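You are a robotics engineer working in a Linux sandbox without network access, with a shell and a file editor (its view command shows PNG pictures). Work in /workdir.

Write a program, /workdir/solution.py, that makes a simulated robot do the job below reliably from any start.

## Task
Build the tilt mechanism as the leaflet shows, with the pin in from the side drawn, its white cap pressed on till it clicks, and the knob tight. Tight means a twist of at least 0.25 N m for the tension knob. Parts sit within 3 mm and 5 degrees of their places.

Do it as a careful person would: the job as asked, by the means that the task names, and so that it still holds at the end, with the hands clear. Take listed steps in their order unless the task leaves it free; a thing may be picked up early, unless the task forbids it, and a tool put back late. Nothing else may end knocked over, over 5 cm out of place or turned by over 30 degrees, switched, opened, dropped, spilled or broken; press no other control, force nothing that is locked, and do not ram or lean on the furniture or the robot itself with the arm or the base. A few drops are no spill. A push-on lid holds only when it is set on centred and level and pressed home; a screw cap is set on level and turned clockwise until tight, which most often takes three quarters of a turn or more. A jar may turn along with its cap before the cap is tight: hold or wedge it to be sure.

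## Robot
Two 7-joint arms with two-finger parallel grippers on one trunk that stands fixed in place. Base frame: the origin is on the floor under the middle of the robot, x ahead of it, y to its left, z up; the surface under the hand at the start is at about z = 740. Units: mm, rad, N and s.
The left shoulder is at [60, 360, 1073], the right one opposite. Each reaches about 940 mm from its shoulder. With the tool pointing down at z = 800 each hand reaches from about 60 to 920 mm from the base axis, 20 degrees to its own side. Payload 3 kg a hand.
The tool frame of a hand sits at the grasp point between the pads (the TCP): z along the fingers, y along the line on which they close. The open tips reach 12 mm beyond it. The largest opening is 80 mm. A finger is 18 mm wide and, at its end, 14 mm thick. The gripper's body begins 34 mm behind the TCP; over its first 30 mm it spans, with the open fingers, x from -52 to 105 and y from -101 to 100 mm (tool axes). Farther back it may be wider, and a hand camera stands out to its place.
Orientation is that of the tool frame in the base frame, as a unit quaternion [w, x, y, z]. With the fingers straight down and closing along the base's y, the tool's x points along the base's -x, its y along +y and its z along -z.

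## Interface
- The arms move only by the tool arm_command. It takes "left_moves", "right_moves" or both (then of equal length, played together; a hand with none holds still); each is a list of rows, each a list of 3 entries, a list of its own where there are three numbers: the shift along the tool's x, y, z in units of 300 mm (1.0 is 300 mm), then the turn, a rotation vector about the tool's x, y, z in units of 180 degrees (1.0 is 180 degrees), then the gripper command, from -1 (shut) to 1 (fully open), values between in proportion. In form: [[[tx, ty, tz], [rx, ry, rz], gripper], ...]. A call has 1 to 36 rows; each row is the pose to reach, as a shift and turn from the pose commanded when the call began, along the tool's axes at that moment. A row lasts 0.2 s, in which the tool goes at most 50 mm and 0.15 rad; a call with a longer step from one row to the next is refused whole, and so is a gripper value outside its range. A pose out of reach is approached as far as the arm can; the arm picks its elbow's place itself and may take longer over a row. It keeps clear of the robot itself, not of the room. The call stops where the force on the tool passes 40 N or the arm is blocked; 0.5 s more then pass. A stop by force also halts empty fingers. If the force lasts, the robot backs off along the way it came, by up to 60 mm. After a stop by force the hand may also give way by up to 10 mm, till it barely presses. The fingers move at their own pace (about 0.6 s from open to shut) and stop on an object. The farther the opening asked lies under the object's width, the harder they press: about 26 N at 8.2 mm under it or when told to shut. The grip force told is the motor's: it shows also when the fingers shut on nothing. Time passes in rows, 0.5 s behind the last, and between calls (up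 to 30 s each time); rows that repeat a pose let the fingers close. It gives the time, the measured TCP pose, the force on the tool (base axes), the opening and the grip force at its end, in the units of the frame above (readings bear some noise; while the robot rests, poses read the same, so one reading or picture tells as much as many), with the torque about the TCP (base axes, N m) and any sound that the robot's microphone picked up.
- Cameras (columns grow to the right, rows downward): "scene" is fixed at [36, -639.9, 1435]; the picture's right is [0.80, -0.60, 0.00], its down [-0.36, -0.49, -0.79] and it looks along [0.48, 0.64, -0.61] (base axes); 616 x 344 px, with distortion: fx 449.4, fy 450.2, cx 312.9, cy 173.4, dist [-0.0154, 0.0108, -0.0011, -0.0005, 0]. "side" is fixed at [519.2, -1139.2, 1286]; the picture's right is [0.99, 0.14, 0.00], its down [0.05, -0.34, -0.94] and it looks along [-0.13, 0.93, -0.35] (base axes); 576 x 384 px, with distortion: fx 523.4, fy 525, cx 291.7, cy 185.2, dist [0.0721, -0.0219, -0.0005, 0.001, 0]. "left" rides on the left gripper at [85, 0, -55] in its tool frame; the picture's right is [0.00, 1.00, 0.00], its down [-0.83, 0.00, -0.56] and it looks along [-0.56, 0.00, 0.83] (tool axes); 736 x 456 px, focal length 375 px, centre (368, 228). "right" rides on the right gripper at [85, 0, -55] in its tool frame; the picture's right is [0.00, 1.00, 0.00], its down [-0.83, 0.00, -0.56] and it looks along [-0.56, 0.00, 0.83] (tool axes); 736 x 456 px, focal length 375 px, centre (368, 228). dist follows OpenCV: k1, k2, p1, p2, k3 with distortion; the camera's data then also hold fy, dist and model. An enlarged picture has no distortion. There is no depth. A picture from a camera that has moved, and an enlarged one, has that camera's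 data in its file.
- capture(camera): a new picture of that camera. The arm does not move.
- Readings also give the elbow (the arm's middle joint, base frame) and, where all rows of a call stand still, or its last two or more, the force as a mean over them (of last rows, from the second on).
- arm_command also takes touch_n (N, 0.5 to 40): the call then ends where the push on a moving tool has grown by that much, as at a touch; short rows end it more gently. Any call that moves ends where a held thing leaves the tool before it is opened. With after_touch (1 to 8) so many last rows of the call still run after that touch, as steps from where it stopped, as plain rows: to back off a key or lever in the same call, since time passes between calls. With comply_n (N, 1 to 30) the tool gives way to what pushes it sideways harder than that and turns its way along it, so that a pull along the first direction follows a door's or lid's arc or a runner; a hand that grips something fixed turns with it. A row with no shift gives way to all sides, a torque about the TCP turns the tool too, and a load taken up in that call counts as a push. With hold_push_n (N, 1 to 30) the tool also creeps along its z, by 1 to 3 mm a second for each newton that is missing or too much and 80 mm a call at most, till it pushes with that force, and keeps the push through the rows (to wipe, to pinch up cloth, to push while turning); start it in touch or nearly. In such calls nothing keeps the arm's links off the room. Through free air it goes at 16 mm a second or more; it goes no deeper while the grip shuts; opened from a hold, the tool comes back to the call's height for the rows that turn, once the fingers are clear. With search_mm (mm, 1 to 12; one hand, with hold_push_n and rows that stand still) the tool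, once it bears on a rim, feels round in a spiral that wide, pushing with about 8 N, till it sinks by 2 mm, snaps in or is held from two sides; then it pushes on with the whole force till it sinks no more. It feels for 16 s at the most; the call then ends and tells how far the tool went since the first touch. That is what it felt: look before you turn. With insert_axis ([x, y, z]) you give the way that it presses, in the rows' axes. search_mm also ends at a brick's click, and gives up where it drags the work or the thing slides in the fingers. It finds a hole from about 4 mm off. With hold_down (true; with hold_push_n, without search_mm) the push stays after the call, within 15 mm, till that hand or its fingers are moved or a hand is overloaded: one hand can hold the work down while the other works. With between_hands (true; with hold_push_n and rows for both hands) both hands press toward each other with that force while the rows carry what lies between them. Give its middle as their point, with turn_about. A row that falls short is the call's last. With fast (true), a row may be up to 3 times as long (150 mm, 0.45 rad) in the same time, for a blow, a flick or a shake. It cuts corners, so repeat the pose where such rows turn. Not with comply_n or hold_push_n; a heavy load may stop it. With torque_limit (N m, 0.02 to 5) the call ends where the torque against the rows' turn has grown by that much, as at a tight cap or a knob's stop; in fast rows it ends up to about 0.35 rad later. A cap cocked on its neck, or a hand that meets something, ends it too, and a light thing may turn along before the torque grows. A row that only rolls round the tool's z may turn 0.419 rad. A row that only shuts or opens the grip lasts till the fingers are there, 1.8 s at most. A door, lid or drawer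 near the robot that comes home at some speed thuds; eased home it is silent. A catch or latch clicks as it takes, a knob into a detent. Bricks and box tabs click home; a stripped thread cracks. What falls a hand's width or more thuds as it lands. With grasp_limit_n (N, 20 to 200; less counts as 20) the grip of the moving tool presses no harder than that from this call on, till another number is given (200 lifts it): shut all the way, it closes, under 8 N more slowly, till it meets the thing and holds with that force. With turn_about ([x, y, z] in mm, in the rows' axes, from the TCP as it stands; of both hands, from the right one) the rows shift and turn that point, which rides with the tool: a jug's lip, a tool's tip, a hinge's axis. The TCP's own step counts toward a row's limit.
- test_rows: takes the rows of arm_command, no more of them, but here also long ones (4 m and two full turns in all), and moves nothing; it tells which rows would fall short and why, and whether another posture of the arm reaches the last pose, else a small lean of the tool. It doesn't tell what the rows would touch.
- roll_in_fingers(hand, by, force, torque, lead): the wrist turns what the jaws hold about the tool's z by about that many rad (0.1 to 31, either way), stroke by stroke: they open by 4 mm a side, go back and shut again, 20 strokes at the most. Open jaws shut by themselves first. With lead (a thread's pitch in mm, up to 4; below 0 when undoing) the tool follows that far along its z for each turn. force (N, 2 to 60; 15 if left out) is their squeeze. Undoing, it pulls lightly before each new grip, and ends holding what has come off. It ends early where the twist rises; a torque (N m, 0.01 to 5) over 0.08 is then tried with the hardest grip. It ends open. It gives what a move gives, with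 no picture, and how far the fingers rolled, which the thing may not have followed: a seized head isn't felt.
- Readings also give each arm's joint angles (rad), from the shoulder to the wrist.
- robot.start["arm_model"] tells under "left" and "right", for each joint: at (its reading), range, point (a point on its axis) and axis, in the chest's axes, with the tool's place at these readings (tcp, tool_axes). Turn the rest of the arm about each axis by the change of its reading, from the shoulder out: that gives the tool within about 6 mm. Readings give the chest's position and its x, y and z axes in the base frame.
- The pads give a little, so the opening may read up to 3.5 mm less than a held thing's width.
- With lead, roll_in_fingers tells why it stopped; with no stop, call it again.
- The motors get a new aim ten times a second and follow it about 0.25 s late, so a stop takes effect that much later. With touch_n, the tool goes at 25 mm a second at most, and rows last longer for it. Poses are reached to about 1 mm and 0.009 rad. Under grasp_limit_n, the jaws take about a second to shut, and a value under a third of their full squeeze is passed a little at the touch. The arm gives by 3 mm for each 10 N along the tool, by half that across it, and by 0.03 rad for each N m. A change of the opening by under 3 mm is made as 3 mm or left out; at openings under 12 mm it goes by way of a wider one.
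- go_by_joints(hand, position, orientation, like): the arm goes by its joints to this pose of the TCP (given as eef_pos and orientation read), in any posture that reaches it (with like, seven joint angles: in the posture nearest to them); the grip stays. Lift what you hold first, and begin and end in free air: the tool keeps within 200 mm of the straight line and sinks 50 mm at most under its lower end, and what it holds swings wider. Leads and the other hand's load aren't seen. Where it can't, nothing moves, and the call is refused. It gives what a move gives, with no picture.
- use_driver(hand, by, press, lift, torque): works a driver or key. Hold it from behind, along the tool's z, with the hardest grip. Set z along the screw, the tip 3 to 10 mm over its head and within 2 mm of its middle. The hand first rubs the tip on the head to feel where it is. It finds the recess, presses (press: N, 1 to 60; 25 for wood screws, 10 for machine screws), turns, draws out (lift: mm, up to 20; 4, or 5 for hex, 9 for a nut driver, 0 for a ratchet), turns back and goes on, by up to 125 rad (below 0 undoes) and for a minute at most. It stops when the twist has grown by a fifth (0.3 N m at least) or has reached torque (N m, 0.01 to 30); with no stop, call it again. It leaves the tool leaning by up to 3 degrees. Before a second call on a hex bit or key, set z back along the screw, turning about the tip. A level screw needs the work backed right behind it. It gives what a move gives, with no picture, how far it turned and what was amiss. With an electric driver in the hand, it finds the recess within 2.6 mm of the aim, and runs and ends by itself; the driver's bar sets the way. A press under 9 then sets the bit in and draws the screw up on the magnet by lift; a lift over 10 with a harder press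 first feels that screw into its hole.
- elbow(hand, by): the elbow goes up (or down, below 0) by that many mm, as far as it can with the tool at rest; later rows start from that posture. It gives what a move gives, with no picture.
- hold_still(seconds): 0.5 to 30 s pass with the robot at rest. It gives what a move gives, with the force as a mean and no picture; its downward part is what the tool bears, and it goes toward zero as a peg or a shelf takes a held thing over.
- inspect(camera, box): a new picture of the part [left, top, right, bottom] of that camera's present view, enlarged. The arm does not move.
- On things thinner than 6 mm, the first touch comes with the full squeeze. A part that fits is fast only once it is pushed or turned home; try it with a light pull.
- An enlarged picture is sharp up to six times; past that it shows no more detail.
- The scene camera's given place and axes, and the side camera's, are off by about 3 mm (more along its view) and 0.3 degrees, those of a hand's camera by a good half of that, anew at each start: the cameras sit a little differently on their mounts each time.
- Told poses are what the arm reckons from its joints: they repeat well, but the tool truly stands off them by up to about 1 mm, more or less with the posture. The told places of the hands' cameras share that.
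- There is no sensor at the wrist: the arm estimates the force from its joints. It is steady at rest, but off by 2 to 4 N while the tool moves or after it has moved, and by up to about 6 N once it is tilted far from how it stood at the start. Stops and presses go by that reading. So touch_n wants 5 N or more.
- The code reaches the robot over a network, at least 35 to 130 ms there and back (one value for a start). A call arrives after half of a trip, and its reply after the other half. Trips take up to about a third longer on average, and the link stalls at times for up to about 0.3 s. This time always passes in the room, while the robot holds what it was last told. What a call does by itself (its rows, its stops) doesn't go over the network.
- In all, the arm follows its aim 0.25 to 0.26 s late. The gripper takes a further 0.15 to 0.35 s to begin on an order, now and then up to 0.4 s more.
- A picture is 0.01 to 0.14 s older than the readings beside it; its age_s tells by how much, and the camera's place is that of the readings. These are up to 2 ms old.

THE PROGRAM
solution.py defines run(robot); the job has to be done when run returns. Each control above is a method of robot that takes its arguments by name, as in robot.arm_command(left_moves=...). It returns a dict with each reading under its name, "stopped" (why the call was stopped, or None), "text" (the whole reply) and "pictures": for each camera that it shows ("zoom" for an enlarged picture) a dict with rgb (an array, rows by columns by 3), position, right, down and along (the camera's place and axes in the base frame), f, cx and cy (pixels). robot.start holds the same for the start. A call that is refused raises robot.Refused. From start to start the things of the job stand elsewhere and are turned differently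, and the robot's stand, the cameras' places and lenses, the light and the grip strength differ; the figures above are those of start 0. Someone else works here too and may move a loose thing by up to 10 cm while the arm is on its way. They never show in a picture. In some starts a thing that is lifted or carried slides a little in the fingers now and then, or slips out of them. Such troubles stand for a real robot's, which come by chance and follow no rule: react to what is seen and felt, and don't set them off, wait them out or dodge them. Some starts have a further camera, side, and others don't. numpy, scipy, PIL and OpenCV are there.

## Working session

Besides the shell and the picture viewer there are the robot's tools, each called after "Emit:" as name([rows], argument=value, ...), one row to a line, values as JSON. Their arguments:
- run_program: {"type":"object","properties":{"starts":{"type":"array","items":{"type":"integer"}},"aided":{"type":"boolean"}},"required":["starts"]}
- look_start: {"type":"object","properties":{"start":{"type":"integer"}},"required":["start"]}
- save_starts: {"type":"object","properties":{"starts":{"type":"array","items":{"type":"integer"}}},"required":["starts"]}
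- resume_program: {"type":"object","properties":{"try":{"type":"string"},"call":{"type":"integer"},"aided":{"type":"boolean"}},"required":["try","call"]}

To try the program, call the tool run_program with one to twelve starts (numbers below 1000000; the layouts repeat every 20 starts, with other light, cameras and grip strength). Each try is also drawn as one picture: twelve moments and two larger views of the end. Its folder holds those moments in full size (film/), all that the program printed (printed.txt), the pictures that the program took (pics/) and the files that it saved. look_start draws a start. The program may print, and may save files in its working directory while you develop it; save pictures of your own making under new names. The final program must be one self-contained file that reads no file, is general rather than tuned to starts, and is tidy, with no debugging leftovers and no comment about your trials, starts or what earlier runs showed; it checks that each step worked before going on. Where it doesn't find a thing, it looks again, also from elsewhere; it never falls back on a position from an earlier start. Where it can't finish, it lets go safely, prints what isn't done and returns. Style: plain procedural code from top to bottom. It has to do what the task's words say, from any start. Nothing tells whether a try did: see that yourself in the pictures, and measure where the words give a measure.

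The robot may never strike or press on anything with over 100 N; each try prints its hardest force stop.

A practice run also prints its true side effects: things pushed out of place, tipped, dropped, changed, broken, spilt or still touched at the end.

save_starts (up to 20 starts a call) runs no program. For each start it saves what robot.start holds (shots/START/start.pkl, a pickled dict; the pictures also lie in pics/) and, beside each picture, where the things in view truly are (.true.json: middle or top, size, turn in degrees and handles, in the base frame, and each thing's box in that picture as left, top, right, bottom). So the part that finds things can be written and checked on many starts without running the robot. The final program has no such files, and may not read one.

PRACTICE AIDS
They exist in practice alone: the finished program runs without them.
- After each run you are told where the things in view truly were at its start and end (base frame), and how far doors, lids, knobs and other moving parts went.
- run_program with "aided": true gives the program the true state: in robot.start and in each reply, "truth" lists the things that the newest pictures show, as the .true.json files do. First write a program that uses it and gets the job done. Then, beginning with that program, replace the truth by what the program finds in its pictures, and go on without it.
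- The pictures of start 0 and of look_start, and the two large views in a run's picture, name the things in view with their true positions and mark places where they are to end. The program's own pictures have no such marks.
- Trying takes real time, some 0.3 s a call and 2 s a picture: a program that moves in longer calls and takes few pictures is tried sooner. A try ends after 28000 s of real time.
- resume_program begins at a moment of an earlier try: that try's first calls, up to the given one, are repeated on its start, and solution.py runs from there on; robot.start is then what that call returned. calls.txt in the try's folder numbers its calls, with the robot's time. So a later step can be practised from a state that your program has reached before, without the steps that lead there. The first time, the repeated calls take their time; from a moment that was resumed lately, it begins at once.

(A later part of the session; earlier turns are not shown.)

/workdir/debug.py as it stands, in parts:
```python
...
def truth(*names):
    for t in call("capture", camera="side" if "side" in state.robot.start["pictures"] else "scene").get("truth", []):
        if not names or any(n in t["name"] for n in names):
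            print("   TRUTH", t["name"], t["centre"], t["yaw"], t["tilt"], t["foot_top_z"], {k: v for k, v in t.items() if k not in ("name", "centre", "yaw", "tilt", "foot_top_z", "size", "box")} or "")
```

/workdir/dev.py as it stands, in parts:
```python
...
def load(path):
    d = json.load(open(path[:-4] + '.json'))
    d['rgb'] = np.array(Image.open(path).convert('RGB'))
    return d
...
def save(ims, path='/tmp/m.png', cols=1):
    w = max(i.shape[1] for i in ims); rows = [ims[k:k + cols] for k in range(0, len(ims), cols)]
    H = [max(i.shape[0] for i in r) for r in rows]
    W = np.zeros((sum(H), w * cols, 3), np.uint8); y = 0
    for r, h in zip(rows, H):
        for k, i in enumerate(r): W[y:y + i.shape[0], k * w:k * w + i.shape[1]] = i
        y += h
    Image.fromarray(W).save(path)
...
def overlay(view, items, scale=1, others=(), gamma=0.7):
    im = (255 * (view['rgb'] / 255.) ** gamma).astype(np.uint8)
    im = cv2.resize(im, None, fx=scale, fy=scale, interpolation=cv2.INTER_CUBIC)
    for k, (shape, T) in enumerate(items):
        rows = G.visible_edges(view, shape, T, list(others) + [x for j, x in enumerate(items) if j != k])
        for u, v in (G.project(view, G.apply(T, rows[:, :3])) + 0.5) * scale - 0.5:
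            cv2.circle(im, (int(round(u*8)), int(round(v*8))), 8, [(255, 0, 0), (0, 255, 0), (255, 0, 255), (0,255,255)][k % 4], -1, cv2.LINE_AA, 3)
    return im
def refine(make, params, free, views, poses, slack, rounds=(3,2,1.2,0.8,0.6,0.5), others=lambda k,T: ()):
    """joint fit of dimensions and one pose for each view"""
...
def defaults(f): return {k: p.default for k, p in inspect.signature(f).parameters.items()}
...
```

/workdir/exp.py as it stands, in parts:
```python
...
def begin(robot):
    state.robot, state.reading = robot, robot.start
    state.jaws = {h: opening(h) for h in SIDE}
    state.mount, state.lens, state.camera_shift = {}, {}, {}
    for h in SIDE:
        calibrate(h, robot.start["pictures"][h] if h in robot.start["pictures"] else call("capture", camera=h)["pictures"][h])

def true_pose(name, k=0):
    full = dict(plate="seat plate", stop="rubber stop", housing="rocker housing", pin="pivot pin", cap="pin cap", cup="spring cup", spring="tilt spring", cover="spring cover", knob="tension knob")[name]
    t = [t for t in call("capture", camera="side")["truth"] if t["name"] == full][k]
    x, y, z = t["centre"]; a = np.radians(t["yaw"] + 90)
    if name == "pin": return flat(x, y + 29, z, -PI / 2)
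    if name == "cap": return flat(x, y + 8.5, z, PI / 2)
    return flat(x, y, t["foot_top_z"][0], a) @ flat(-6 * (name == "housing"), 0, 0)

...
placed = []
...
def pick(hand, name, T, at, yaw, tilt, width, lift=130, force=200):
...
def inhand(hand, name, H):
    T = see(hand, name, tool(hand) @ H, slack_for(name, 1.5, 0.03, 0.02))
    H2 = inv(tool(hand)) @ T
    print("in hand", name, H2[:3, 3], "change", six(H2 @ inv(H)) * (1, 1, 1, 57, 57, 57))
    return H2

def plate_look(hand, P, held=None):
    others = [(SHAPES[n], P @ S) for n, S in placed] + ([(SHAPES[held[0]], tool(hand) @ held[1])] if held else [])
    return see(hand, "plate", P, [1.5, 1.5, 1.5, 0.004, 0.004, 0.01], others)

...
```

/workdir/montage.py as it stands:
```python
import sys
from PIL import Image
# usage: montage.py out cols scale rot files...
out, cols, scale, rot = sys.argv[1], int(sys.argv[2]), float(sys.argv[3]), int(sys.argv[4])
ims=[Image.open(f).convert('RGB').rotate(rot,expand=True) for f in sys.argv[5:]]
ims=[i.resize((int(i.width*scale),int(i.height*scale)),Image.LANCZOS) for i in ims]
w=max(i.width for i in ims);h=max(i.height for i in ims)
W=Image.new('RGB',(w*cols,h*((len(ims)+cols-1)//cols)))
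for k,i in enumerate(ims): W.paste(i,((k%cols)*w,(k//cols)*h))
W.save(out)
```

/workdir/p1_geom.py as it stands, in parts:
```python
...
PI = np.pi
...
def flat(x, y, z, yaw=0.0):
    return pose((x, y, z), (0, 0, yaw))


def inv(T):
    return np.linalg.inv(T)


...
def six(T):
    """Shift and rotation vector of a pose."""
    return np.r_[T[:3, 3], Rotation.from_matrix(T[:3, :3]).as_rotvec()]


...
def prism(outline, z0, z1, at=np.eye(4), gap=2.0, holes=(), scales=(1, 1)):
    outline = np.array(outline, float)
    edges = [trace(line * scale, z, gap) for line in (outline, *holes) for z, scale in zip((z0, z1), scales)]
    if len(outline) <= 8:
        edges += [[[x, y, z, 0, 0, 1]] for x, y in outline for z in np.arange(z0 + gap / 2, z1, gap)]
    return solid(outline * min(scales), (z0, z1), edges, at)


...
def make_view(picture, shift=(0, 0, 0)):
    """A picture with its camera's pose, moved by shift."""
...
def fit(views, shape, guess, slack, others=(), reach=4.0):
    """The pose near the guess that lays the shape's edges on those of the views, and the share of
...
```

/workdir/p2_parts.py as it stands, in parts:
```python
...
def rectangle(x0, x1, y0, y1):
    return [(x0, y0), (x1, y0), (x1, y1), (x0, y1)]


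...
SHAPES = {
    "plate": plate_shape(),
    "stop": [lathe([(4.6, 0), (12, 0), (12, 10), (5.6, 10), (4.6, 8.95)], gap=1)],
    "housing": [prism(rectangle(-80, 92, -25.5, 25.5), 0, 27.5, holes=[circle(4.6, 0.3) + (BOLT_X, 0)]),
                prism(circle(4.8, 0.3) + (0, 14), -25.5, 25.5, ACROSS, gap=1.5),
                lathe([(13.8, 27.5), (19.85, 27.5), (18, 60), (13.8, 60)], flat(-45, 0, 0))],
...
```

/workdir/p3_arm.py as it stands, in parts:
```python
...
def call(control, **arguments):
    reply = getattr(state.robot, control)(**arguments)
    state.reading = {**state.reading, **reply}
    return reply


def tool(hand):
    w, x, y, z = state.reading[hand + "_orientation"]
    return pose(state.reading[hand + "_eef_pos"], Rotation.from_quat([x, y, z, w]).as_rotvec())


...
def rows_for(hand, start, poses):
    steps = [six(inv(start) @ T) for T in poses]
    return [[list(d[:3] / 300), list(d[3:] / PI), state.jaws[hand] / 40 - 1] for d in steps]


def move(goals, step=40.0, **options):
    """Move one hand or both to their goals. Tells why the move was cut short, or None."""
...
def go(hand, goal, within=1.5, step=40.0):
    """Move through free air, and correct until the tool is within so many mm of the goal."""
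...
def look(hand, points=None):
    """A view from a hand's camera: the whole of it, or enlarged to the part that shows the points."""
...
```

Emit:
run_program(starts=[3], aided=true)

```text
start 3: the program ran to its end; ended at 123 s after 112 calls; force stops 0; side effects: none; picture: runs/007_start3/film.png
truly, at the start (base frame, mm): seat plate middle [585.0, 72.0, 791.0], turned -1.0 degrees; rubber stop middle [474.0, 87.0, 745.0], turned -68.0 degrees; rubber stop middle [499.0, 256.0, 745.0], turned 161.0 degrees; rocker housing middle [713.0, 360.0, 770.0], turned -150.0 degrees; pivot pin middle [594.0, 352.0, 770.0], turned 0.0 degrees; spring cup middle [594.0, -132.0, 745.0], turned -74.0 degrees; tilt spring middle [688.0, -101.0, 760.0], turned 147.0 degrees; spring cover middle [718.0, -166.0, 753.0], turned 88.0 degrees; pin cap middle [507.0, -140.0, 769.0], turned 180.0 degrees; tension knob middle [585.0, -239.0, 754.0], turned 11.0 degrees
truly, at the end (base frame, mm): seat plate middle [640.0, 49.0, 791.0], turned -90.0 degrees; rubber stop middle [719.0, 49.0, 752.0], turned -70.0 degrees; rubber stop middle [574.0, 49.0, 752.0], turned 161.0 degrees; rocker housing middle [646.0, 50.0, 787.0], turned -90.0 degrees; pivot pin middle [594.0, 352.0, 770.0], turned 0.0 degrees; spring cup middle [594.0, -132.0, 745.0], turned -74.0 degrees; tilt spring middle [688.0, -101.0, 760.0], turned 147.0 degrees; spring cover middle [718.0, -166.0, 753.0], turned 88.0 degrees; pin cap middle [507.0, -140.0, 769.0], turned 180.0 degrees; tension knob middle [585.0, -239.0, 754.0], turned 11.0 degrees
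3 -0.2 -5.8] M [-0.04 -0.08 -0.01] o 37.8 g 35.1  
      [97 t=106.2] l n=1 [593.6  49.3 913.4] F [-3.2  0.7 -6.9] M [0.01 0.06 0.06] o 37.8 g 34.6  
   fit 021 plate share 0.77 at [640.93  48.75 743.22] yaw 0.0 moved [ 0.57 -0.57 -0.18  0.14  0.04  0.17]
   fit 022 housing share 0.89 at [639.82  48.19 859.1 ] yaw 0.2 moved [-0.59 -1.64 -0.35 -0.84  0.19  0.22]
in hand housing [-0.8  45.14 55.21] change [-1.03 -0.41  0.19  0.19 -0.83 -0.24]
      [100 t=107.7] l n=1 [595.2  49.  896.3] F [-3.5  1.5 -6.6] M [-0.11  0.04 -0.06] o 37.8 g 34.5  
      [101 t=108.5] l n=1 [594.8  48.5 896.4] F [-3.5  1.6 -6.1] M [-0.22 -0.11  0.03] o 37.8 g 35.1  
      [102 t=109.2] l n=1 [594.8  48.6 896.7] F [-3.4  1.2 -5.1] M [-0.21 -0.1  -0.05] o 37.8 g 34.8  
      [103 t=110.0] l n=1 [594.6  48.8 896.1] F [-2.7  1.7 -5.2] M [-0.25 -0.04 -0.09] o 37.8 g 34.9  
      [104 t=114.2] l n=18 [594.4  49.1 811.2] F [-1.3  0.6 -2.6] M [-0.03 -0.32  0.08] o 37.8 g 35.0 {'touch_n': 8} 
None
part in plate [-0.17  0.06 13.8  -0.   -0.    0.  ]
      [105 t=115.4] l n=2 [594.3  49.4 810.2] F [-2.   0.4  0.2] M [-0.07 -0.26  0.01] o 47.8 g 0.2 {'grasp_limit_n': 200} 
      [106 t=116.4] l n=2 [594.4  49.8 869.3] F [-1.8 -0.8 -0.6] M [-0.02 -0.13 -0.24] o 47.8 g 0.0  
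   fit 023 plate share 0.59 at [641.55  49.01 743.5 ] yaw -0.2 moved [ 0.62  0.26  0.28  0.06 -0.04 -0.17]
   fit 024 housing share 0.86 at [640.79  48.99 757.15] yaw -0.2 moved [-0.77  0.02 -0.35 -0.24 -0.14 -0.03]
seated housing [-0.77  0.02 13.65 -0.   -0.   -0.  ]
      [109 t=118.0] l n=2 [594.1  49.3 930.5] F [-2.2  1.2 -0.6] M [-0.19 -0.17 -0.02] o 47.8 g 0.0  
      [110 t=118.8] l n=1 [594.5  49.4 931.2] F [-2.3  1.4 -0.4] M [-0.13 -0.12 -0.17] o 47.8 g 0.0  
      [111 t=122.8] l n=13 [380.3 419.2 999.2] F [-4.   0.6 -0.2] M [-0.13 -0.25 -0.01] o 47.8 g 0.0  
   TRUTH seat plate [640.0, 49.0, 791.0] -90.0 0 [743.0, 839.0] 
   TRUTH rubber stop [719.0, 49.0, 752.0] -70.0 0 [747.0, 757.0] 
   TRUTH rubber stop [574.0, 49.0, 752.0] 161.0 0 [747.0, 757.0] 
   TRUTH rocker housing [646.0, 50.0, 787.0] -90.0 0 [757.0, 817.0] 
   TRUTH pivot pin [594.0, 352.0, 770.0] 0.0 90 [760.0, 780.0] 
   TRUTH spring cup [594.0, -132.0, 745.0] -74.0 0 [740.0, 751.0] 
   TRUTH tilt spring [688.0, -101.0, 760.0] 147.0 0 [740.0, 780.0] 
   TRUTH spring cover [718.0, -166.0, 753.0] 88.0 0 [740.0, 767.0] 
   TRUTH pin cap [507.0, -140.0, 769.0] 180.0 90 [758.0, 779.0] 
   TRUTH tension knob [585.0, -239.0, 754.0] 11.0 0 [740.0, 768.0]
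```

```bash
cd /workdir && cat runs/007_start3/printed.txt | cut -c1-220
```

```text
   fit 001 other share 0.76 at [ 522.    355.6  1101.02] yaw -180.0 moved [-0.8  -0.71 -0.62 -0.03 -0.02  0.07]
   fit 002 other share 0.76 at [ 557.66 -189.93 1042.3 ] yaw -179.9 moved [ 0.95 -1.53  0.1   0.03 -0.02 -0.01]
      [1 t=1.0] r n=1 [ 558.5 -188.6 1042.4] F [0.3 0.1 0.1] M [0.05 0.03 0.03] o 80.0 g 0.0  
      [2 t=3.3] r n=8 [ 379.3 -420.6 1000.1] F [ 0.8  2.8 -1. ] M [-0.35  0.07 -0.1 ] o 80.0 g 0.1  
      [3 t=4.7] l n=4 [450.4 300.4 999.9] F [-0.4 -0.9 -0.5] M [0.17 0.14 0.01] o 80.0 g 0.1  
      [5 t=5.5] l n=1 [450.5 300.5 999.7] F [-0.7 -1.1 -0.8] M [0.13 0.06 0.01] o 80.0 g 0.1  
      [6 t=9.4] l n=12 [584.3  57.5 920.5] F [-0.6  1.  -0.5] M [-0.15 -0.07 -0.24] o 80.0 g 0.1  
      [7 t=11.1] l n=2 [583.9  56.6 845.8] F [-1.6  0.3 -1.9] M [ 0.   -0.14  0.09] o 80.0 g 0.0  
   fit 003 plate share 0.72 at [584.83  70.81 743.18] yaw 89.3 moved [-1.19  0.15  0.18 -0.1   0.15  0.26]
      [9 t=12.5] l n=2 [584.9  55.6 791.3] F [-2.3  0.8 -0.1] M [0.03 0.05 0.03] o 80.0 g 0.1  
      [10 t=13.3] l n=1 [584.7  55.8 791.3] F [-2.3  0.9 -0.1] M [0.02 0.04 0.03] o 80.0 g 0.1  
      [11 t=14.5] l n=2 [584.6  55.9 775.4] F [-2.   0.3  0.9] M [ 0.06 -0.09  0.  ] o 80.0 g 0.1 {'touch_n': 10} 
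      [12 t=16.4] l n=2 [584.3  55.9 775.5] F [-3.8  0.5  3.7] M [ 0.15  0.8  -0.45] o 60.0 g 34.8 {'grasp_limit_n': 200} 
held plate [-14.87  -0.27  32.34  -0.    -3.14  -0.  ]
      [13 t=17.3] l n=1 [584.3  55.7 796.4] F [ -2.1   1.6 -11. ] M [-0.34 -0.01 -0.33] o 60.0 g 35.2  
   fit 004 plate share 0.74 at [584.    70.61 763.69] yaw 89.3 moved [ 0.17  0.97 -0.3   0.03 -0.14 -0.12]
in hand plate [-15.04   0.7   32.64] change [-0.09  0.99  0.34 -0.03 -0.14  0.11]
      [15 t=20.6] l n=12 [625.5  50.  794.8] F [-3.2  2.1 -9.1] M [-0.3  -0.08  0.08] o 60.0 g 34.4  
   fit 005 plate share 0.76 at [640.69  50.29 762.46] yaw 0.2 moved [ 0.15 -0.77  0.3   0.16  0.09 -0.12]
in hand plate [-15.19  -0.06  32.34] change [-0.2  -0.83 -0.32 -0.16  0.09  0.12]
      [17 t=22.8] l n=5 [624.5  49.5 775.4] F [-0.7  0.3 -8.1] M [-0.27  0.21  0.12] o 60.0 g 35.1 {'touch_n': 10} stopped in row 5 (left hand): the force on the tool changed by as much as was asked; the commanded pose n
stopped in row 5 (left hand): the force on the tool changed by as much as was asked; the commanded pose now lies on the row's line, as far along as the tool got
      [18 t=24.1] l n=2 [624.5  49.6 775.4] F [-1.5  0.2 -1. ] M [-0.02 -0.12 -0.21] o 80.0 g 0.1 {'grasp_limit_n': 200} 
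      [19 t=25.5] l n=4 [624.6  50.5 925.5] F [-2.3  0.4 -0.5] M [ 0.04 -0.2  -0.13] o 80.0 g 0.1  
   fit 006 plate share 0.69 at [640.42  49.38 743.53] yaw -0.2 moved [ 0.42 -0.62  0.53 -0.03  0.06 -0.16]
      [21 t=26.6] l n=1 [624.7  50.5 929.6] F [-1.9  0.8 -0.8] M [ 0.17 -0.15 -0.11] o 80.0 g 0.1  
      [22 t=29.8] l n=12 [ 381.2  420.1 1000.2] F [-0.7  0.3 -0.5] M [-0.11  0.03 -0.01] o 80.0 g 0.1  
      [25 t=31.3] l n=1 [ 380.7  419.8 1000.3] F [-0.8  0.4 -1. ] M [-0.13  0.07  0.01] o 44.0 g 0.0  
      [26 t=33.7] l n=9 [477.   86.5 918.8] F [ 0.4  0.1 -0.8] M [-0.09  0.34  0.02] o 44.0 g 0.0  
      [27 t=34.5] l n=1 [476.2  88.  920.5] F [-0.7 -1.1 -1.2] M [ 0.11  0.12 -0.13] o 44.0 g 0.1  
      [28 t=35.7] l n=3 [476.8  87.2 825.3] F [-0.6  1.6  0.9] M [-0.26  0.03 -0.11] o 44.0 g 0.1  
   fit 007 stop share 0.93 at [473.1   86.46 740.14] yaw -0.0 moved [-0.9  -0.54  0.14 -0.02  0.   -0.  ]
      [30 t=36.8] l n=2 [475.3  85.8 770.5] F [-1.7  0.1  0.1] M [ 0.05 -0.09 -0.07] o 44.0 g 0.0  
      [31 t=37.6] l n=1 [475.2  86.7 768.9] F [-1.9  0.  -0.8] M [ 0.1  -0.16  0.01] o 44.0 g 0.1  
      [32 t=38.4] l n=1 [475.   86.3 770.8] F [-1.7  0.  -0.8] M [-0.03 -0.04 -0.03] o 44.0 g 0.1  
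      [33 t=39.2] l n=1 [475.   86.7 770.2] F [-1.8 -0.7 -0.1] M [-0.15 -0.15  0.01] o 44.0 g 0.1  
      [34 t=40.4] l n=2 [474.8  86.5 754.8] F [-2.6  0.  -0.3] M [-0.09 -0.26  0.05] o 44.0 g 0.0 {'touch_n': 10} 
      [35 t=41.7] l n=2 [474.9  86.5 754.9] F [-2.4  0.  -0.3] M [-0.1  -0.24  0.04] o 20.0 g 35.1 {'grasp_limit_n': 200} 
held stop [-0.85  0.03 14.85 -0.01  2.96 -0.01]
      [36 t=43.1] l n=4 [474.3  86.5 885.5] F [-0.9 -0.4 -1.4] M [-0.13 -0.07 -0.26] o 20.0 g 34.2  
   fit 008 stop share 0.65 at [473.18  85.58 870.65] yaw -0.0 moved [ 0.68 -0.88 -0.09 -1.    0.12 -0.  ]
in hand stop [-1.53 -0.86 14.82] change [-0.72 -0.63 -0.03  0.98  0.13  0.18]
      [38 t=45.2] l n=7 [721.4  48.6 884.7] F [-0.9  1.2 -0.7] M [-0.31 -0.04 -0.06] o 20.0 g 35.3  
      [39 t=46.0] l n=1 [720.4  50.4 885. ] F [-1.5  0.1 -2. ] M [ 0.06 -0.02 -0.23] o 20.0 g 35.5  
      [40 t=47.2] l n=3 [720.5  49.2 792.4] F [-1.6  0.9  0.6] M [-0.03 -0.08 -0.09] o 20.0 g 35.0  
   fit 009 plate share 0.76 at [640.16  49.76 743.26] yaw -0.2 moved [-0.26  0.38 -0.27 -0.02 -0.   -0.01]
   fit 010 stop share 0.30 at [719.42  49.2  778.14] yaw -0.5 moved [ 0.01  0.62  0.61  1.35  2.61 -0.02]
in hand stop [-1.44 -0.23 14.23] change [-0.58  0.27 -0.66 -1.35  2.59 -0.19]
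      [43 t=48.4] l n=1 [719.3  49.8 773.8] F [-1.5  2.5 -0.6] M [-0.26 -0.1   0.  ] o 20.0 g 35.0  
      [44 t=49.2] l n=1 [720.2  49.4 772.1] F [-1.2  1.7 -0.6] M [-0.17 -0.05 -0.05] o 20.0 g 34.6  
      [45 t=50.0] l n=1 [719.4  50.9 774. ] F [-2.   0.3  0.3] M [-0.05 -0.05 -0.2 ] o 20.0 g 34.9  
      [46 t=50.8] l n=1 [719.8  49.5 772.9] F [-2.5  1.4 -0.4] M [-0.3  -0.24 -0.11] o 20.0 g 35.2  
      [47 t=51.9] l n=3 [719.7  49.4 762.7] F [ 0.3 -1.4  2.9] M [-0.13 -0.05  0.12] o 22.0 g 35.0 {'touch_n': 8} 
None
part in plate [79.18 -0.46  5.23  0.   -0.01  0.  ]
      [48 t=53.3] l n=2 [719.4  49.8 760.6] F [-1.9  0.3  0.7] M [-0.09 -0.03 -0.07] o 34.2 g 0.1 {'grasp_limit_n': 200} 
      [49 t=54.5] l n=2 [719.7  50.2 820.3] F [-2.6 -0.5  0.7] M [-0.03 -0.29 -0.02] o 34.2 g 0.0  
   fit 011 plate share 0.70 at [640.25  49.38 743.06] yaw -0.2 moved [ 0.09 -0.38 -0.2   0.02 -0.15 -0.  ]
   fit 012 stop share 1.00 at [718.86  49.25 747.35] yaw -0.2 moved [-0.38  0.12  0.16 -0.02  0.03  0.  ]
seated stop [78.62  0.12  4.16 -0.    0.    0.  ]
      [52 t=56.0] l n=3 [719.8  49.8 930.4] F [-0.8  1.7 -0.9] M [-0.01 -0.05 -0.03] o 34.2 g 0.2  
      [53 t=57.0] l n=1 [719.9  50.3 930. ] F [-1.1  1.4 -0.3] M [-0.17 -0.07  0.04] o 44.2 g 0.0  
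      [54 t=59.3] l n=8 [496.4 256.6 921.1] F [-1.2  0.7 -0.2] M [ 0.09 -0.21  0.08] o 44.2 g 0.1  
      [55 t=60.5] l n=3 [496.2 255.7 825.5] F [-1.   0.8 -0.4] M [-0.32  0.15 -0.06] o 44.2 g 0.0  
   fit 013 stop share 0.93 at [498.97 255.51 740.27] yaw -0.0 moved [-0.03 -0.49  0.27 -0.01  0.06  0.  ]
      [57 t=61.6] l n=2 [496.3 255.  770.2] F [-1.6 -0.4 -1.8] M [ 0.12 -0.18  0.05] o 44.2 g 0.1  
      [58 t=62.4] l n=1 [496.  255.4 769.8] F [-1.2 -0.7 -2.3] M [ 0.15 -0.14  0.06] o 44.2 g 0.1  
      [59 t=63.2] l n=1 [495.2 255.7 770.6] F [-1.  -0.7 -3. ] M [ 0.12 -0.01 -0.11] o 44.2 g 0.1  
      [60 t=64.0] l n=1 [496.3 255.8 770. ] F [-1.8  0.  -2.3] M [ 0.08 -0.01 -0.1 ] o 44.2 g 0.0  
      [61 t=65.2] l n=2 [496.5 255.5 755.9] F [-1.3  1.  -1.1] M [-0.11 -0.07  0.06] o 44.2 g 0.0 {'touch_n': 10} 
      [62 t=66.6] l n=2 [496.5 255.5 756.2] F [-1.3  0.9 -0.6] M [-0.1  -0.07  0.06] o 20.0 g 35.2 {'grasp_limit_n': 200} 
held stop [-2.44  0.04 15.93 -0.   -3.14  0.  ]
      [63 t=68.8] l n=4 [496.8 254.  885.5] F [-2.8  0.3  0.2] M [-0.02 -0.3   0.08] o 20.0 g 34.9  
      [64 t=69.6] l n=1 [496.7 256.3 886.5] F [-2.6  0.2 -0.1] M [ 0.12 -0.33  0.14] o 20.0 g 35.1  
   fit 014 stop share 0.67 at [499.41 256.69 869.93] yaw -0.0 moved [ 0.24  0.38 -0.64 -0.76 -0.02 -0.  ]
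in hand stop [-2.68  0.42 16.58] change [-0.23  0.59  0.65  0.76 -0.02 -0.  ]
      [66 t=71.5] l n=6 [572.1  48.9 885.5] F [-1.3  0.8 -0.2] M [-0.12 -0.07  0.1 ] o 20.0 g 35.1  
      [67 t=72.7] l n=3 [572.   49.3 792.8] F [-1.7 -0.6 -0.6] M [ 0.11 -0.03  0.05] o 20.0 g 34.7  
   fit 015 plate share 0.88 at [640.38  49.54 743.16] yaw -0.2 moved [0.13 0.16 0.1  0.01 0.06 0.01]
   fit 016 stop share 0.67 at [575.04  50.22 776.12] yaw -0.1 moved [ 0.23  0.34 -0.13  0.78 -0.01  0.  ]
in hand stop [-2.91  0.76 16.71] change [-0.22  0.11  0.14 -0.78 -0.01 -0.  ]
      [70 t=73.8] l n=1 [571.1  49.6 775.1] F [-3.4 -0.3  0.1] M [-0.09 -0.26  0.03] o 20.0 g 35.1  
      [71 t=74.9] l n=1 [571.6  48.7 776.3] F [-2.   0.7 -0.8] M [-0.07 -0.06  0.11] o 20.0 g 35.0  
      [72 t=75.7] l n=1 [571.4  48.7 776.1] F [-2.5  0.5 -0.6] M [ 0.07 -0.17  0.  ] o 20.0 g 34.8  
      [73 t=76.6] l n=1 [571.6  49.2 776. ] F [-2.   1.5 -1.6] M [-0.02 -0.17 -0.18] o 20.0 g 35.2  
      [74 t=77.9] l n=3 [571.7  49.5 769.9] F [-0.9 -1.  -1.5] M [ 0.19 -0.06  0.05] o 21.8 g 34.4 {'touch_n': 8} stopped in row 3 (left hand): the force on the tool changed by as much as was asked; the commanded pose no
stopped in row 3 (left hand): the force on the tool changed by as much as was asked; the commanded pose now lies on the row's line, as far along as the tool got
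part in plate [-65.77   0.44  10.05  -0.     0.     0.01]
      [75 t=79.2] l n=2 [571.8  49.3 769.9] F [-0.6 -0.4 -1. ] M [ 0.08 -0.04 -0.17] o 34.0 g 0.0 {'grasp_limit_n': 200} 
      [76 t=80.2] l n=2 [570.4  49.2 830.3] F [-2.2  0.7 -2.9] M [ 0.1  -0.17 -0.24] o 34.0 g 0.1  
   fit 017 plate share 0.81 at [640.36  49.32 743.4 ] yaw -0.2 moved [-0.01 -0.22  0.23 -0.02  0.07  0.01]
   fit 018 stop share 0.98 at [574.09  49.21 747.46] yaw -0.2 moved [-0.27 -0.31  0.01 -0.01  0.11 -0.  ]
seated stop [-66.27  -0.31   4.01  -0.     0.    -0.  ]
      [79 t=82.0] l n=3 [570.8  48.2 929.9] F [-2.7  0.7 -1.7] M [-0.04 -0.13  0.03] o 34.0 g 0.0  
      [80 t=82.7] l n=1 [570.9  48.1 929.6] F [-2.6  0.7 -2. ] M [-0.05 -0.12  0.03] o 34.0 g 0.0  
      [81 t=85.5] l n=11 [ 378.3  419.5 1000.9] F [-0.4 -2.  -0.3] M [ 0.14 -0.07 -0.02] o 34.0 g 0.1  
      [82 t=86.3] l n=1 [ 380.2  420.2 1000.2] F [-1.9 -1.1 -0.4] M [ 0.07 -0.24 -0.1 ] o 34.0 g 0.1  
      [84 t=87.6] l n=1 [ 380.3  420.4 1000.4] F [-2.  -1.  -0.4] M [ 0.05 -0.27 -0.06] o 58.0 g 0.0  
      [85 t=93.2] l n=21 [687.5 403.4 920.2] F [-2.3  0.7 -0.6] M [ 0.08 -0.17 -0.16] o 58.0 g 0.0  
      [86 t=94.9] l n=2 [687.2 405.1 863.4] F [-3.8 -0.1 -0.1] M [-0.04 -0.19  0.  ] o 58.0 g 0.0  
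   fit 019 housing share 0.63 at [710.63 363.16 739.76] yaw -59.6 moved [ 2.08 -0.47 -0.24  0.1  -0.17  0.4 ]
      [88 t=96.1] l n=2 [688.1 401.1 808.7] F [-1.3  0.1  0.2] M [-0.08 -0.09  0.05] o 58.0 g 0.1  
      [89 t=96.9] l n=1 [687.3 402.6 808.6] F [-1.5  0.8  0. ] M [-0.2  -0.14 -0.1 ] o 58.0 g 0.1  
      [90 t=97.7] l n=1 [687.3 402.5 808.6] F [-1.4  0.8 -0.1] M [-0.2  -0.14 -0.1 ] o 58.0 g 0.0  
      [91 t=98.5] l n=1 [688.4 401.4 808.7] F [-1.5  1.   0.2] M [-0.18 -0.2  -0.11] o 58.0 g 0.1  
      [92 t=99.7] l n=2 [687.5 402.1 793.7] F [-2.3  0.3  1.6] M [-0.11 -0.29  0.14] o 58.0 g 0.0 {'touch_n': 10} 
      [93 t=101.1] l n=2 [687.3 402.3 793.7] F [-3.8 -0.3  3.3] M [ 0.27 -0.08  0.28] o 37.8 g 35.2 {'grasp_limit_n': 200} 
held housing [ 0.55 45.48 54.   -2.22 -2.22  0.01]
      [94 t=102.6] l n=4 [686.8 402.2 923.9] F [-2.5  0.1 -5. ] M [ 0.17 -0.08 -0.06] o 37.8 g 35.2  
   fit 020 housing share 0.89 at [710.38 363.33 868.82] yaw -59.6 moved [ 0.25  0.28 -0.86 -0.    1.25 -0.16]
in hand housing [ 0.84 45.73 54.86] change [ 0.41  1.44 -0.12  1.25 -0.    0.15]
      [96 t=105.4] l n=10 [593.3  48.5 923.9] F [-2.3 -0.2 -5.8] M [-0.04 -0.08 -0.01] o 37.8 g 35.1  
      [97 t=106.2] l n=1 [593.6  49.3 913.4] F [-3.2  0.7 -6.9] M [0.01 0.06 0.06] o 37.8 g 34.6  
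   fit 021 plate share 0.77 at [640.93  48.75 743.22] yaw 0.0 moved [ 0.57 -0.57 -0.18  0.14  0.04  0.17]
   fit 022 housing share 0.89 at [639.82  48.19 859.1 ] yaw 0.2 moved [-0.59 -1.64 -0.35 -0.84  0.19  0.22]
in hand housing [-0.8  45.14 55.21] change [-1.03 -0.41  0.19  0.19 -0.83 -0.24]
      [100 t=107.7] l n=1 [595.2  49.  896.3] F [-3.5  1.5 -6.6] M [-0.11  0.04 -0.06] o 37.8 g 34.5  
      [101 t=108.5] l n=1 [594.8  48.5 896.4] F [-3.5  1.6 -6.1] M [-0.22 -0.11  0.03] o 37.8 g 35.1  
      [102 t=109.2] l n=1 [594.8  48.6 896.7] F [-3.4  1.2 -5.1] M [-0.21 -0.1  -0.05] o 37.8 g 34.8  
      [103 t=110.0] l n=1 [594.6  48.8 896.1] F [-2.7  1.7 -5.2] M [-0.25 -0.04 -0.09] o 37.8 g 34.9  
      [104 t=114.2] l n=18 [594.4  49.1 811.2] F [-1.3  0.6 -2.6] M [-0.03 -0.32  0.08] o 37.8 g 35.0 {'touch_n': 8} 
None
part in plate [-0.17  0.06 13.8  -0.   -0.    0.  ]
      [105 t=115.4] l n=2 [594.3  49.4 810.2] F [-2.   0.4  0.2] M [-0.07 -0.26  0.01] o 47.8 g 0.2 {'grasp_limit_n': 200} 
      [106 t=116.4] l n=2 [594.4  49.8 869.3] F [-1.8 -0.8 -0.6] M [-0.02 -0.13 -0.24] o 47.8 g 0.0  
   fit 023 plate share 0.59 at [641.55  49.01 743.5 ] yaw -0.2 moved [ 0.62  0.26  0.28  0.06 -0.04 -0.17]
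   fit 024 housing share 0.86 at [640.79  48.99 757.15] yaw -0.2 moved [-0.77  0.02 -0.35 -0.24 -0.14 -0.03]
seated housing [-0.77  0.02 13.65 -0.   -0.   -0.  ]
      [109 t=118.0] l n=2 [594.1  49.3 930.5] F [-2.2  1.2 -0.6] M [-0.19 -0.17 -0.02] o 47.8 g 0.0  
      [110 t=118.8] l n=1 [594.5  49.4 931.2] F [-2.3  1.4 -0.4] M [-0.13 -0.12 -0.17] o 47.8 g 0.0  
      [111 t=122.8] l n=13 [380.3 419.2 999.2] F [-4.   0.6 -0.2] M [-0.13 -0.25 -0.01] o 47.8 g 0.0  
   TRUTH seat plate [640.0, 49.0, 791.0] -90.0 0 [743.0, 839.0] 
   TRUTH rubber stop [719.0, 49.0, 752.0] -70.0 0 [747.0, 757.0] 
   TRUTH rubber stop [574.0, 49.0, 752.0] 161.0 0 [747.0, 757.0] 
   TRUTH rocker housing [646.0, 50.0, 787.0] -90.0 0 [757.0, 817.0] 
   TRUTH pivot pin [594.0, 352.0, 770.0] 0.0 90 [760.0, 780.0] 
   TRUTH spring cup [594.0, -132.0, 745.0] -74.0 0 [740.0, 751.0] 
   TRUTH tilt spring [688.0, -101.0, 760.0] 147.0 0 [740.0, 780.0] 
   TRUTH spring cover [718.0, -166.0, 753.0] 88.0 0 [740.0, 767.0] 
   TRUTH pin cap [507.0, -140.0, 769.0] 180.0 90 [758.0, 779.0] 
   TRUTH tension knob [585.0, -239.0, 754.0] 11.0 0 [740.0, 768.0] 
```

View /workdir/runs/007_start3/film.png

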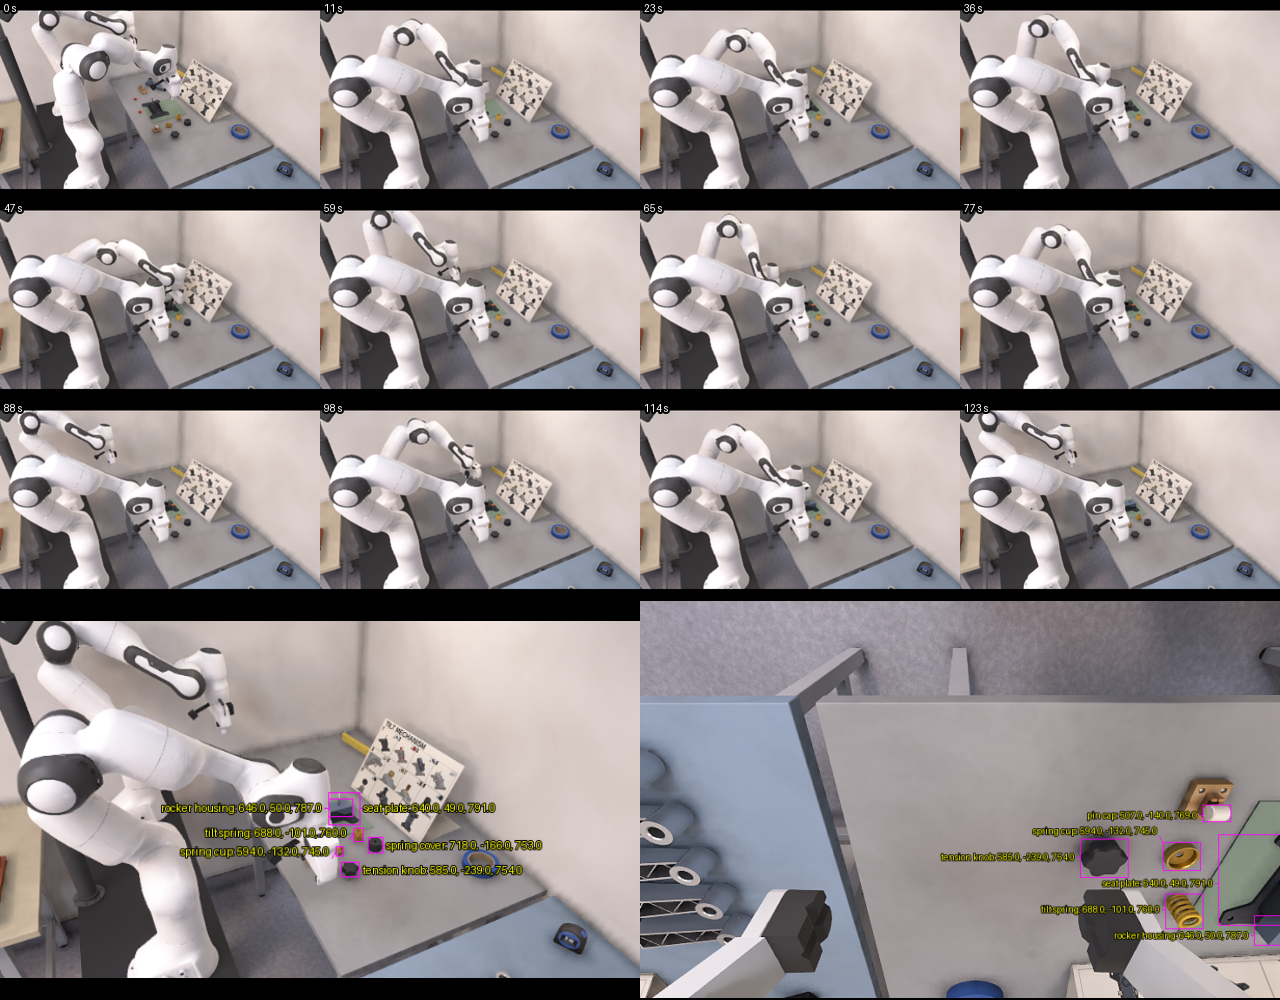

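```bash
cd /workdir && ls runs/005_start3/pics/*zoom.png | wc -l; python montage.py /tmp/m.png 8 0.25 180 $(ls runs/005_start3/pics/*zoom.png); ls runs/005_start3/pics/*zoom.png | xargs -n1 basename | tr '\n' ' '; tail -5 runs/007_start3/calls.txt
```

```text
39
004_zoom.png 008_zoom.png 009_zoom.png 010_zoom.png 013_zoom.png 017_zoom.png 020_zoom.png 021_zoom.png 022_zoom.png 026_zoom.png 029_zoom.png 032_zoom.png 036_zoom.png 039_zoom.png 043_zoom.png 046_zoom.png 049_zoom.png 053_zoom.png 056_zoom.png 060_zoom.png 064_zoom.png 068_zoom.png 071_zoom.png 075_zoom.png 078_zoom.png 081_zoom.png 085_zoom.png 088_zoom.png 092_zoom.png 095_zoom.png 099_zoom.png 102_zoom.png 106_zoom.png 109_zoom.png 112_zoom.png 117_zoom.png 122_zoom.png 127_zoom.png 130_zoom.png 108 116.8 s inspect
109 118.0 s arm_command
110 118.8 s arm_command
111 122.8 s arm_command
112 122.9 s capture
```

View /tmp/m.png

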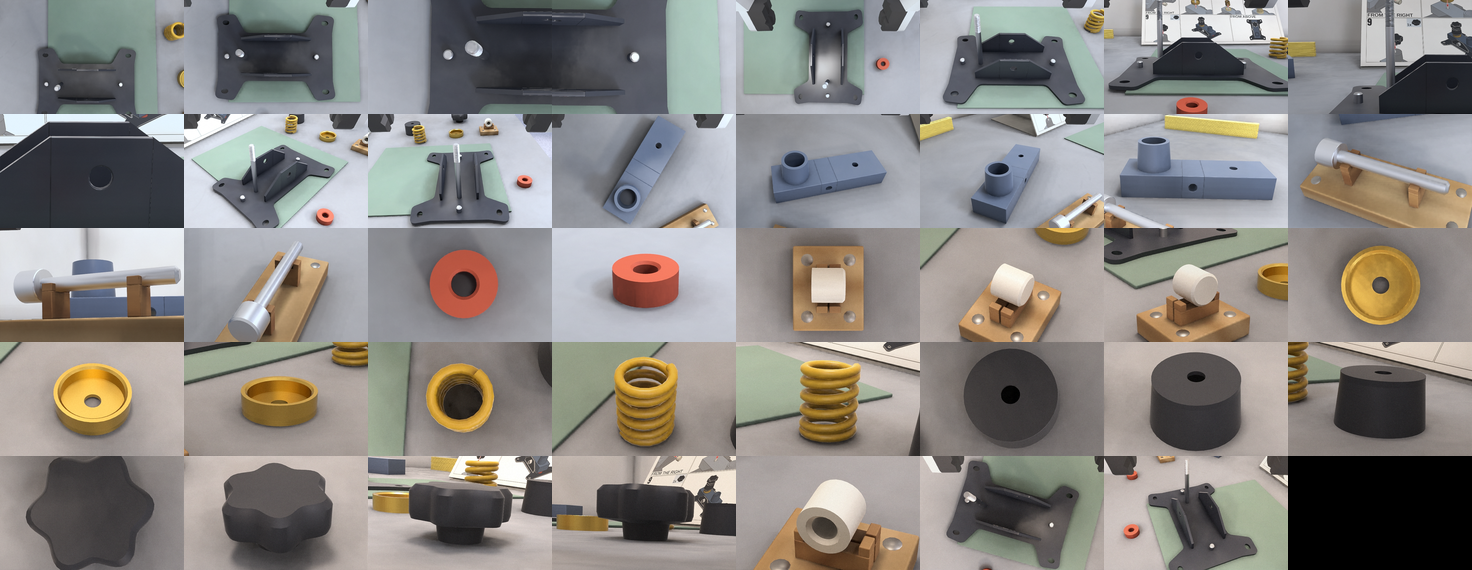

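```bash
cd /workdir/runs/005_start3/pics && python /workdir/montage.py /tmp/m.png 3 0.6 180 046_zoom.png 049_zoom.png 053_zoom.png 064_zoom.png 071_zoom.png 122_zoom.png
```

```text
(no output)
```

View /tmp/m.png

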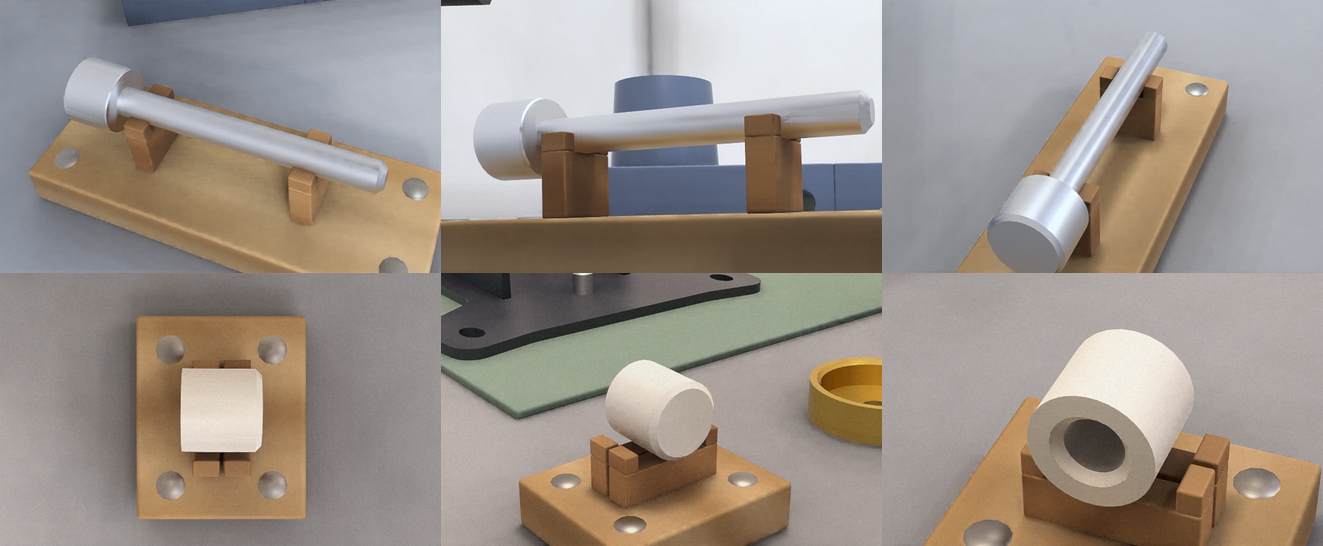

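```bash
cd /workdir && cat > t4.py <<'E'
from dev import *
import p1_geom as G
exec(open('p1_geom.py').read()+open('p2_parts.py').read())
d='runs/005_start3/pics/'
views=[make_view(load(d+f'{k}_zoom.png')) for k in ('064','068','071','122')]
caps=[]
for v in views:
    T,s=fit([v],SHAPES['cap'],flat(507,-131.5,769,PI/2),[3,3,3,0,0.02,0.05],reach=6); print(T[:3,3],s); caps.append(T)
def cradle(bx=19,by=24,bh=14,cx=-8.5,cy=0,w=13.5,wi=10,h=20,top=24,l=6.5,g=0.5):
    out=[prism(rectangle(cx-bx,cx+bx,cy-by,cy+by),-29,-29+bh,gap=1)]
    for a,b in ((-l,-g),(g,l)):
        out.append(prism(rectangle(cx+a,cx+b,cy-w,cy+w),-29+bh,-29+h,gap=0.7))
        for s in (1,-1): out.append(prism(rectangle(cx+a,cx+b,*sorted((cy+s*wi,cy+s*w))),-29+h,-29+top,gap=0.7))
    return out
p=defaults(cradle); p.update(bx=22,by=26,bh=11,w=14,wi=10.5)
ims=[overlay(v,[(cradle(**p),T),(SHAPES['cap'],T)]) [::-1,::-1] for v,T in zip(views,caps)]
p,poses=refine(cradle,p,list(p),views,caps,[0.2,0.2,0.2,0.01,0.01,0.03],rounds=(5,4,3,2,1.2,0.8,0.6),others=lambda k,T:[(SHAPES['cap'],T)])
ims=[overlay(v,[(cradle(**p),T),(SHAPES['cap'],T)]) [::-1,::-1] for v,T in zip(views,poses)]
save(ims,cols=2)
E
python t4.py
```

```text
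[ 506.24 -132.32  770.75] 0.8319327731092437
[ 506.5  -132.54  769.29] 0.9271523178807947
[ 507.03 -132.18  768.84] 0.8809523809523809
[ 504.45 -130.21  769.02] 0.9792746113989638
bx=19.82(0.02), by=23.82(0.02), bh=11.20(0.07), cx=-8.55(0.11), cy=1.64(0.11), w=12.95(0.02), wi=9.53(0.03), h=19.83(0.08), top=23.66(0.08), l=6.35(0.02), g=0.53(0.02)
```

View /tmp/m.png

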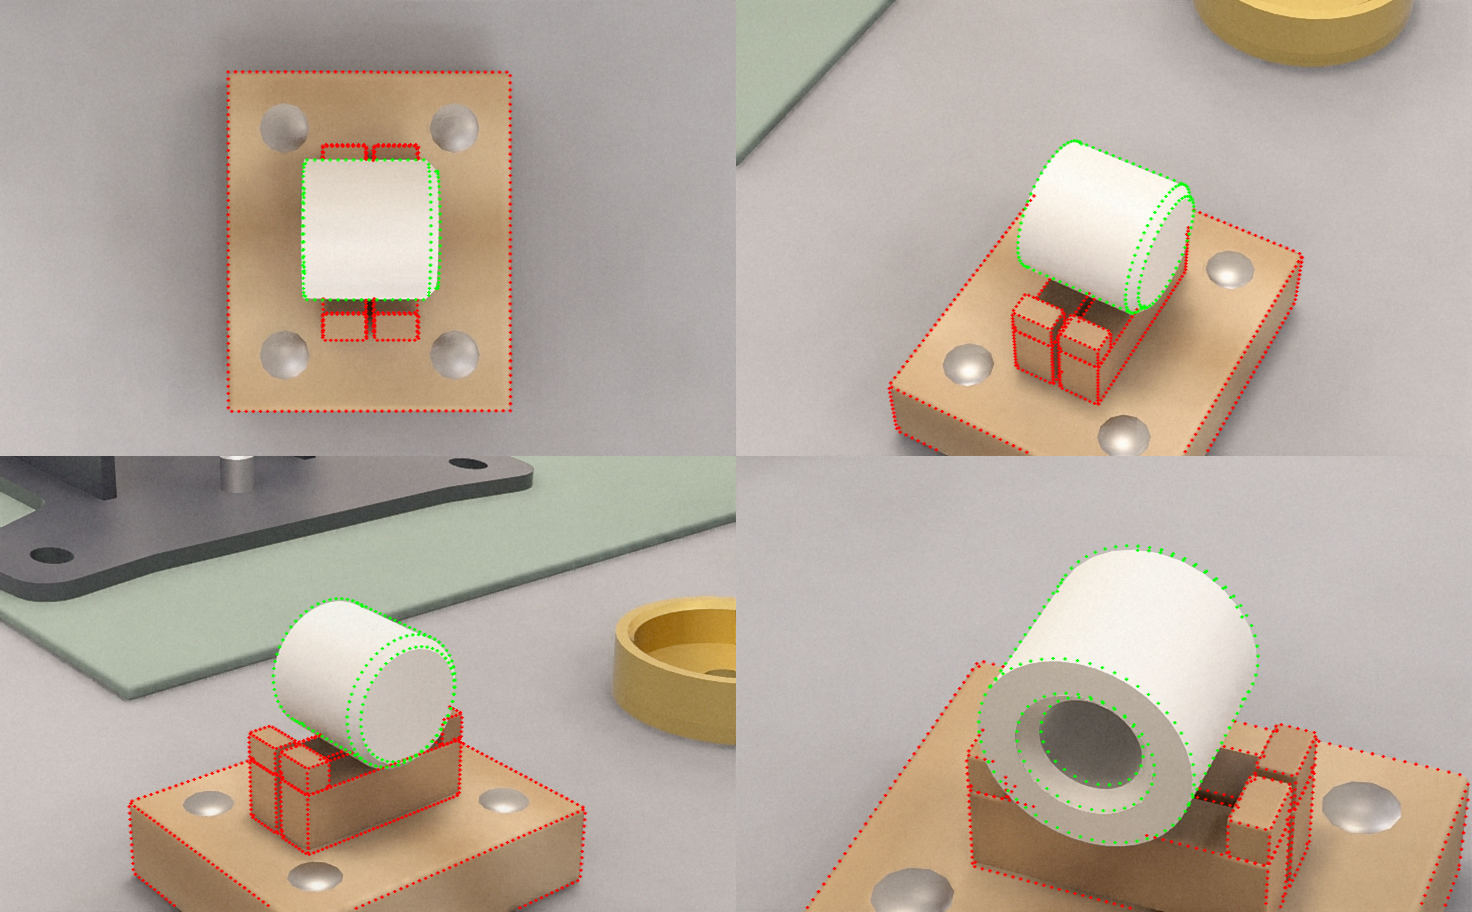

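```bash
cd /workdir
cat > body.py <<'E'

def run(robot):
    begin(robot)
    placed.extend([("stop", flat(79, 0, 4)), ("stop", flat(-66, 0, 4)), ("housing", flat(0, 0, 14))])
    P = true_pose("plate")
    tilt = -0.33
    Hp = pick("left", "pin", true_pose("pin"), (-12.5, 0, 4), yaw_of, tilt, 18, lift=60)
    seat = lambda out: P @ flat(0, 30 + out, 28, -PI / 2)
    G = seat(85) @ inv(Hp); G[2, 3] = 860; go("left", G)
    P = plate_look("left", P, ("pin", Hp))
    go("left", seat(80) @ inv(Hp))
    P = plate_look("left", P, ("pin", Hp)); Hp = inhand("left", "pin", Hp)
    go("left", seat(75) @ inv(Hp), 0.6)
    look("left"); P = plate_look("left", P, ("pin", Hp))
    print(move({"left": seat(-2) @ inv(Hp)}, 5, touch_n=10))
    print("pin in plate", six(inv(P) @ tool("left") @ Hp))
    look("left"); P = plate_look("left", P, ("pin", Hp))
    truth("pin", "plate", "housing")
    Hc = pick("right", "cap", true_pose("cap"), (-13, 0, 8.5), yaw_of, tilt, 18, lift=60)
    cseat = lambda out: P @ flat(0, -31 - out, 28, PI / 2)
    G = cseat(60) @ inv(Hc); G[2, 3] = 860; go("right", G)
    go("right", cseat(50) @ inv(Hc))
    look("right"); P = plate_look("right", P, ("cap", Hc)); Hc = inhand("right", "cap", Hc)
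    r = call("test_rows", right_moves=rows_for("right", tool("right"), [cseat(o) @ inv(Hc) for o in range(40, -21, -3)]))
    print(r["text"])
E
cat p1_geom.py p2_parts.py p3_arm.py exp.py body.py debug.py > solution.py
```

```text
(no output)
```

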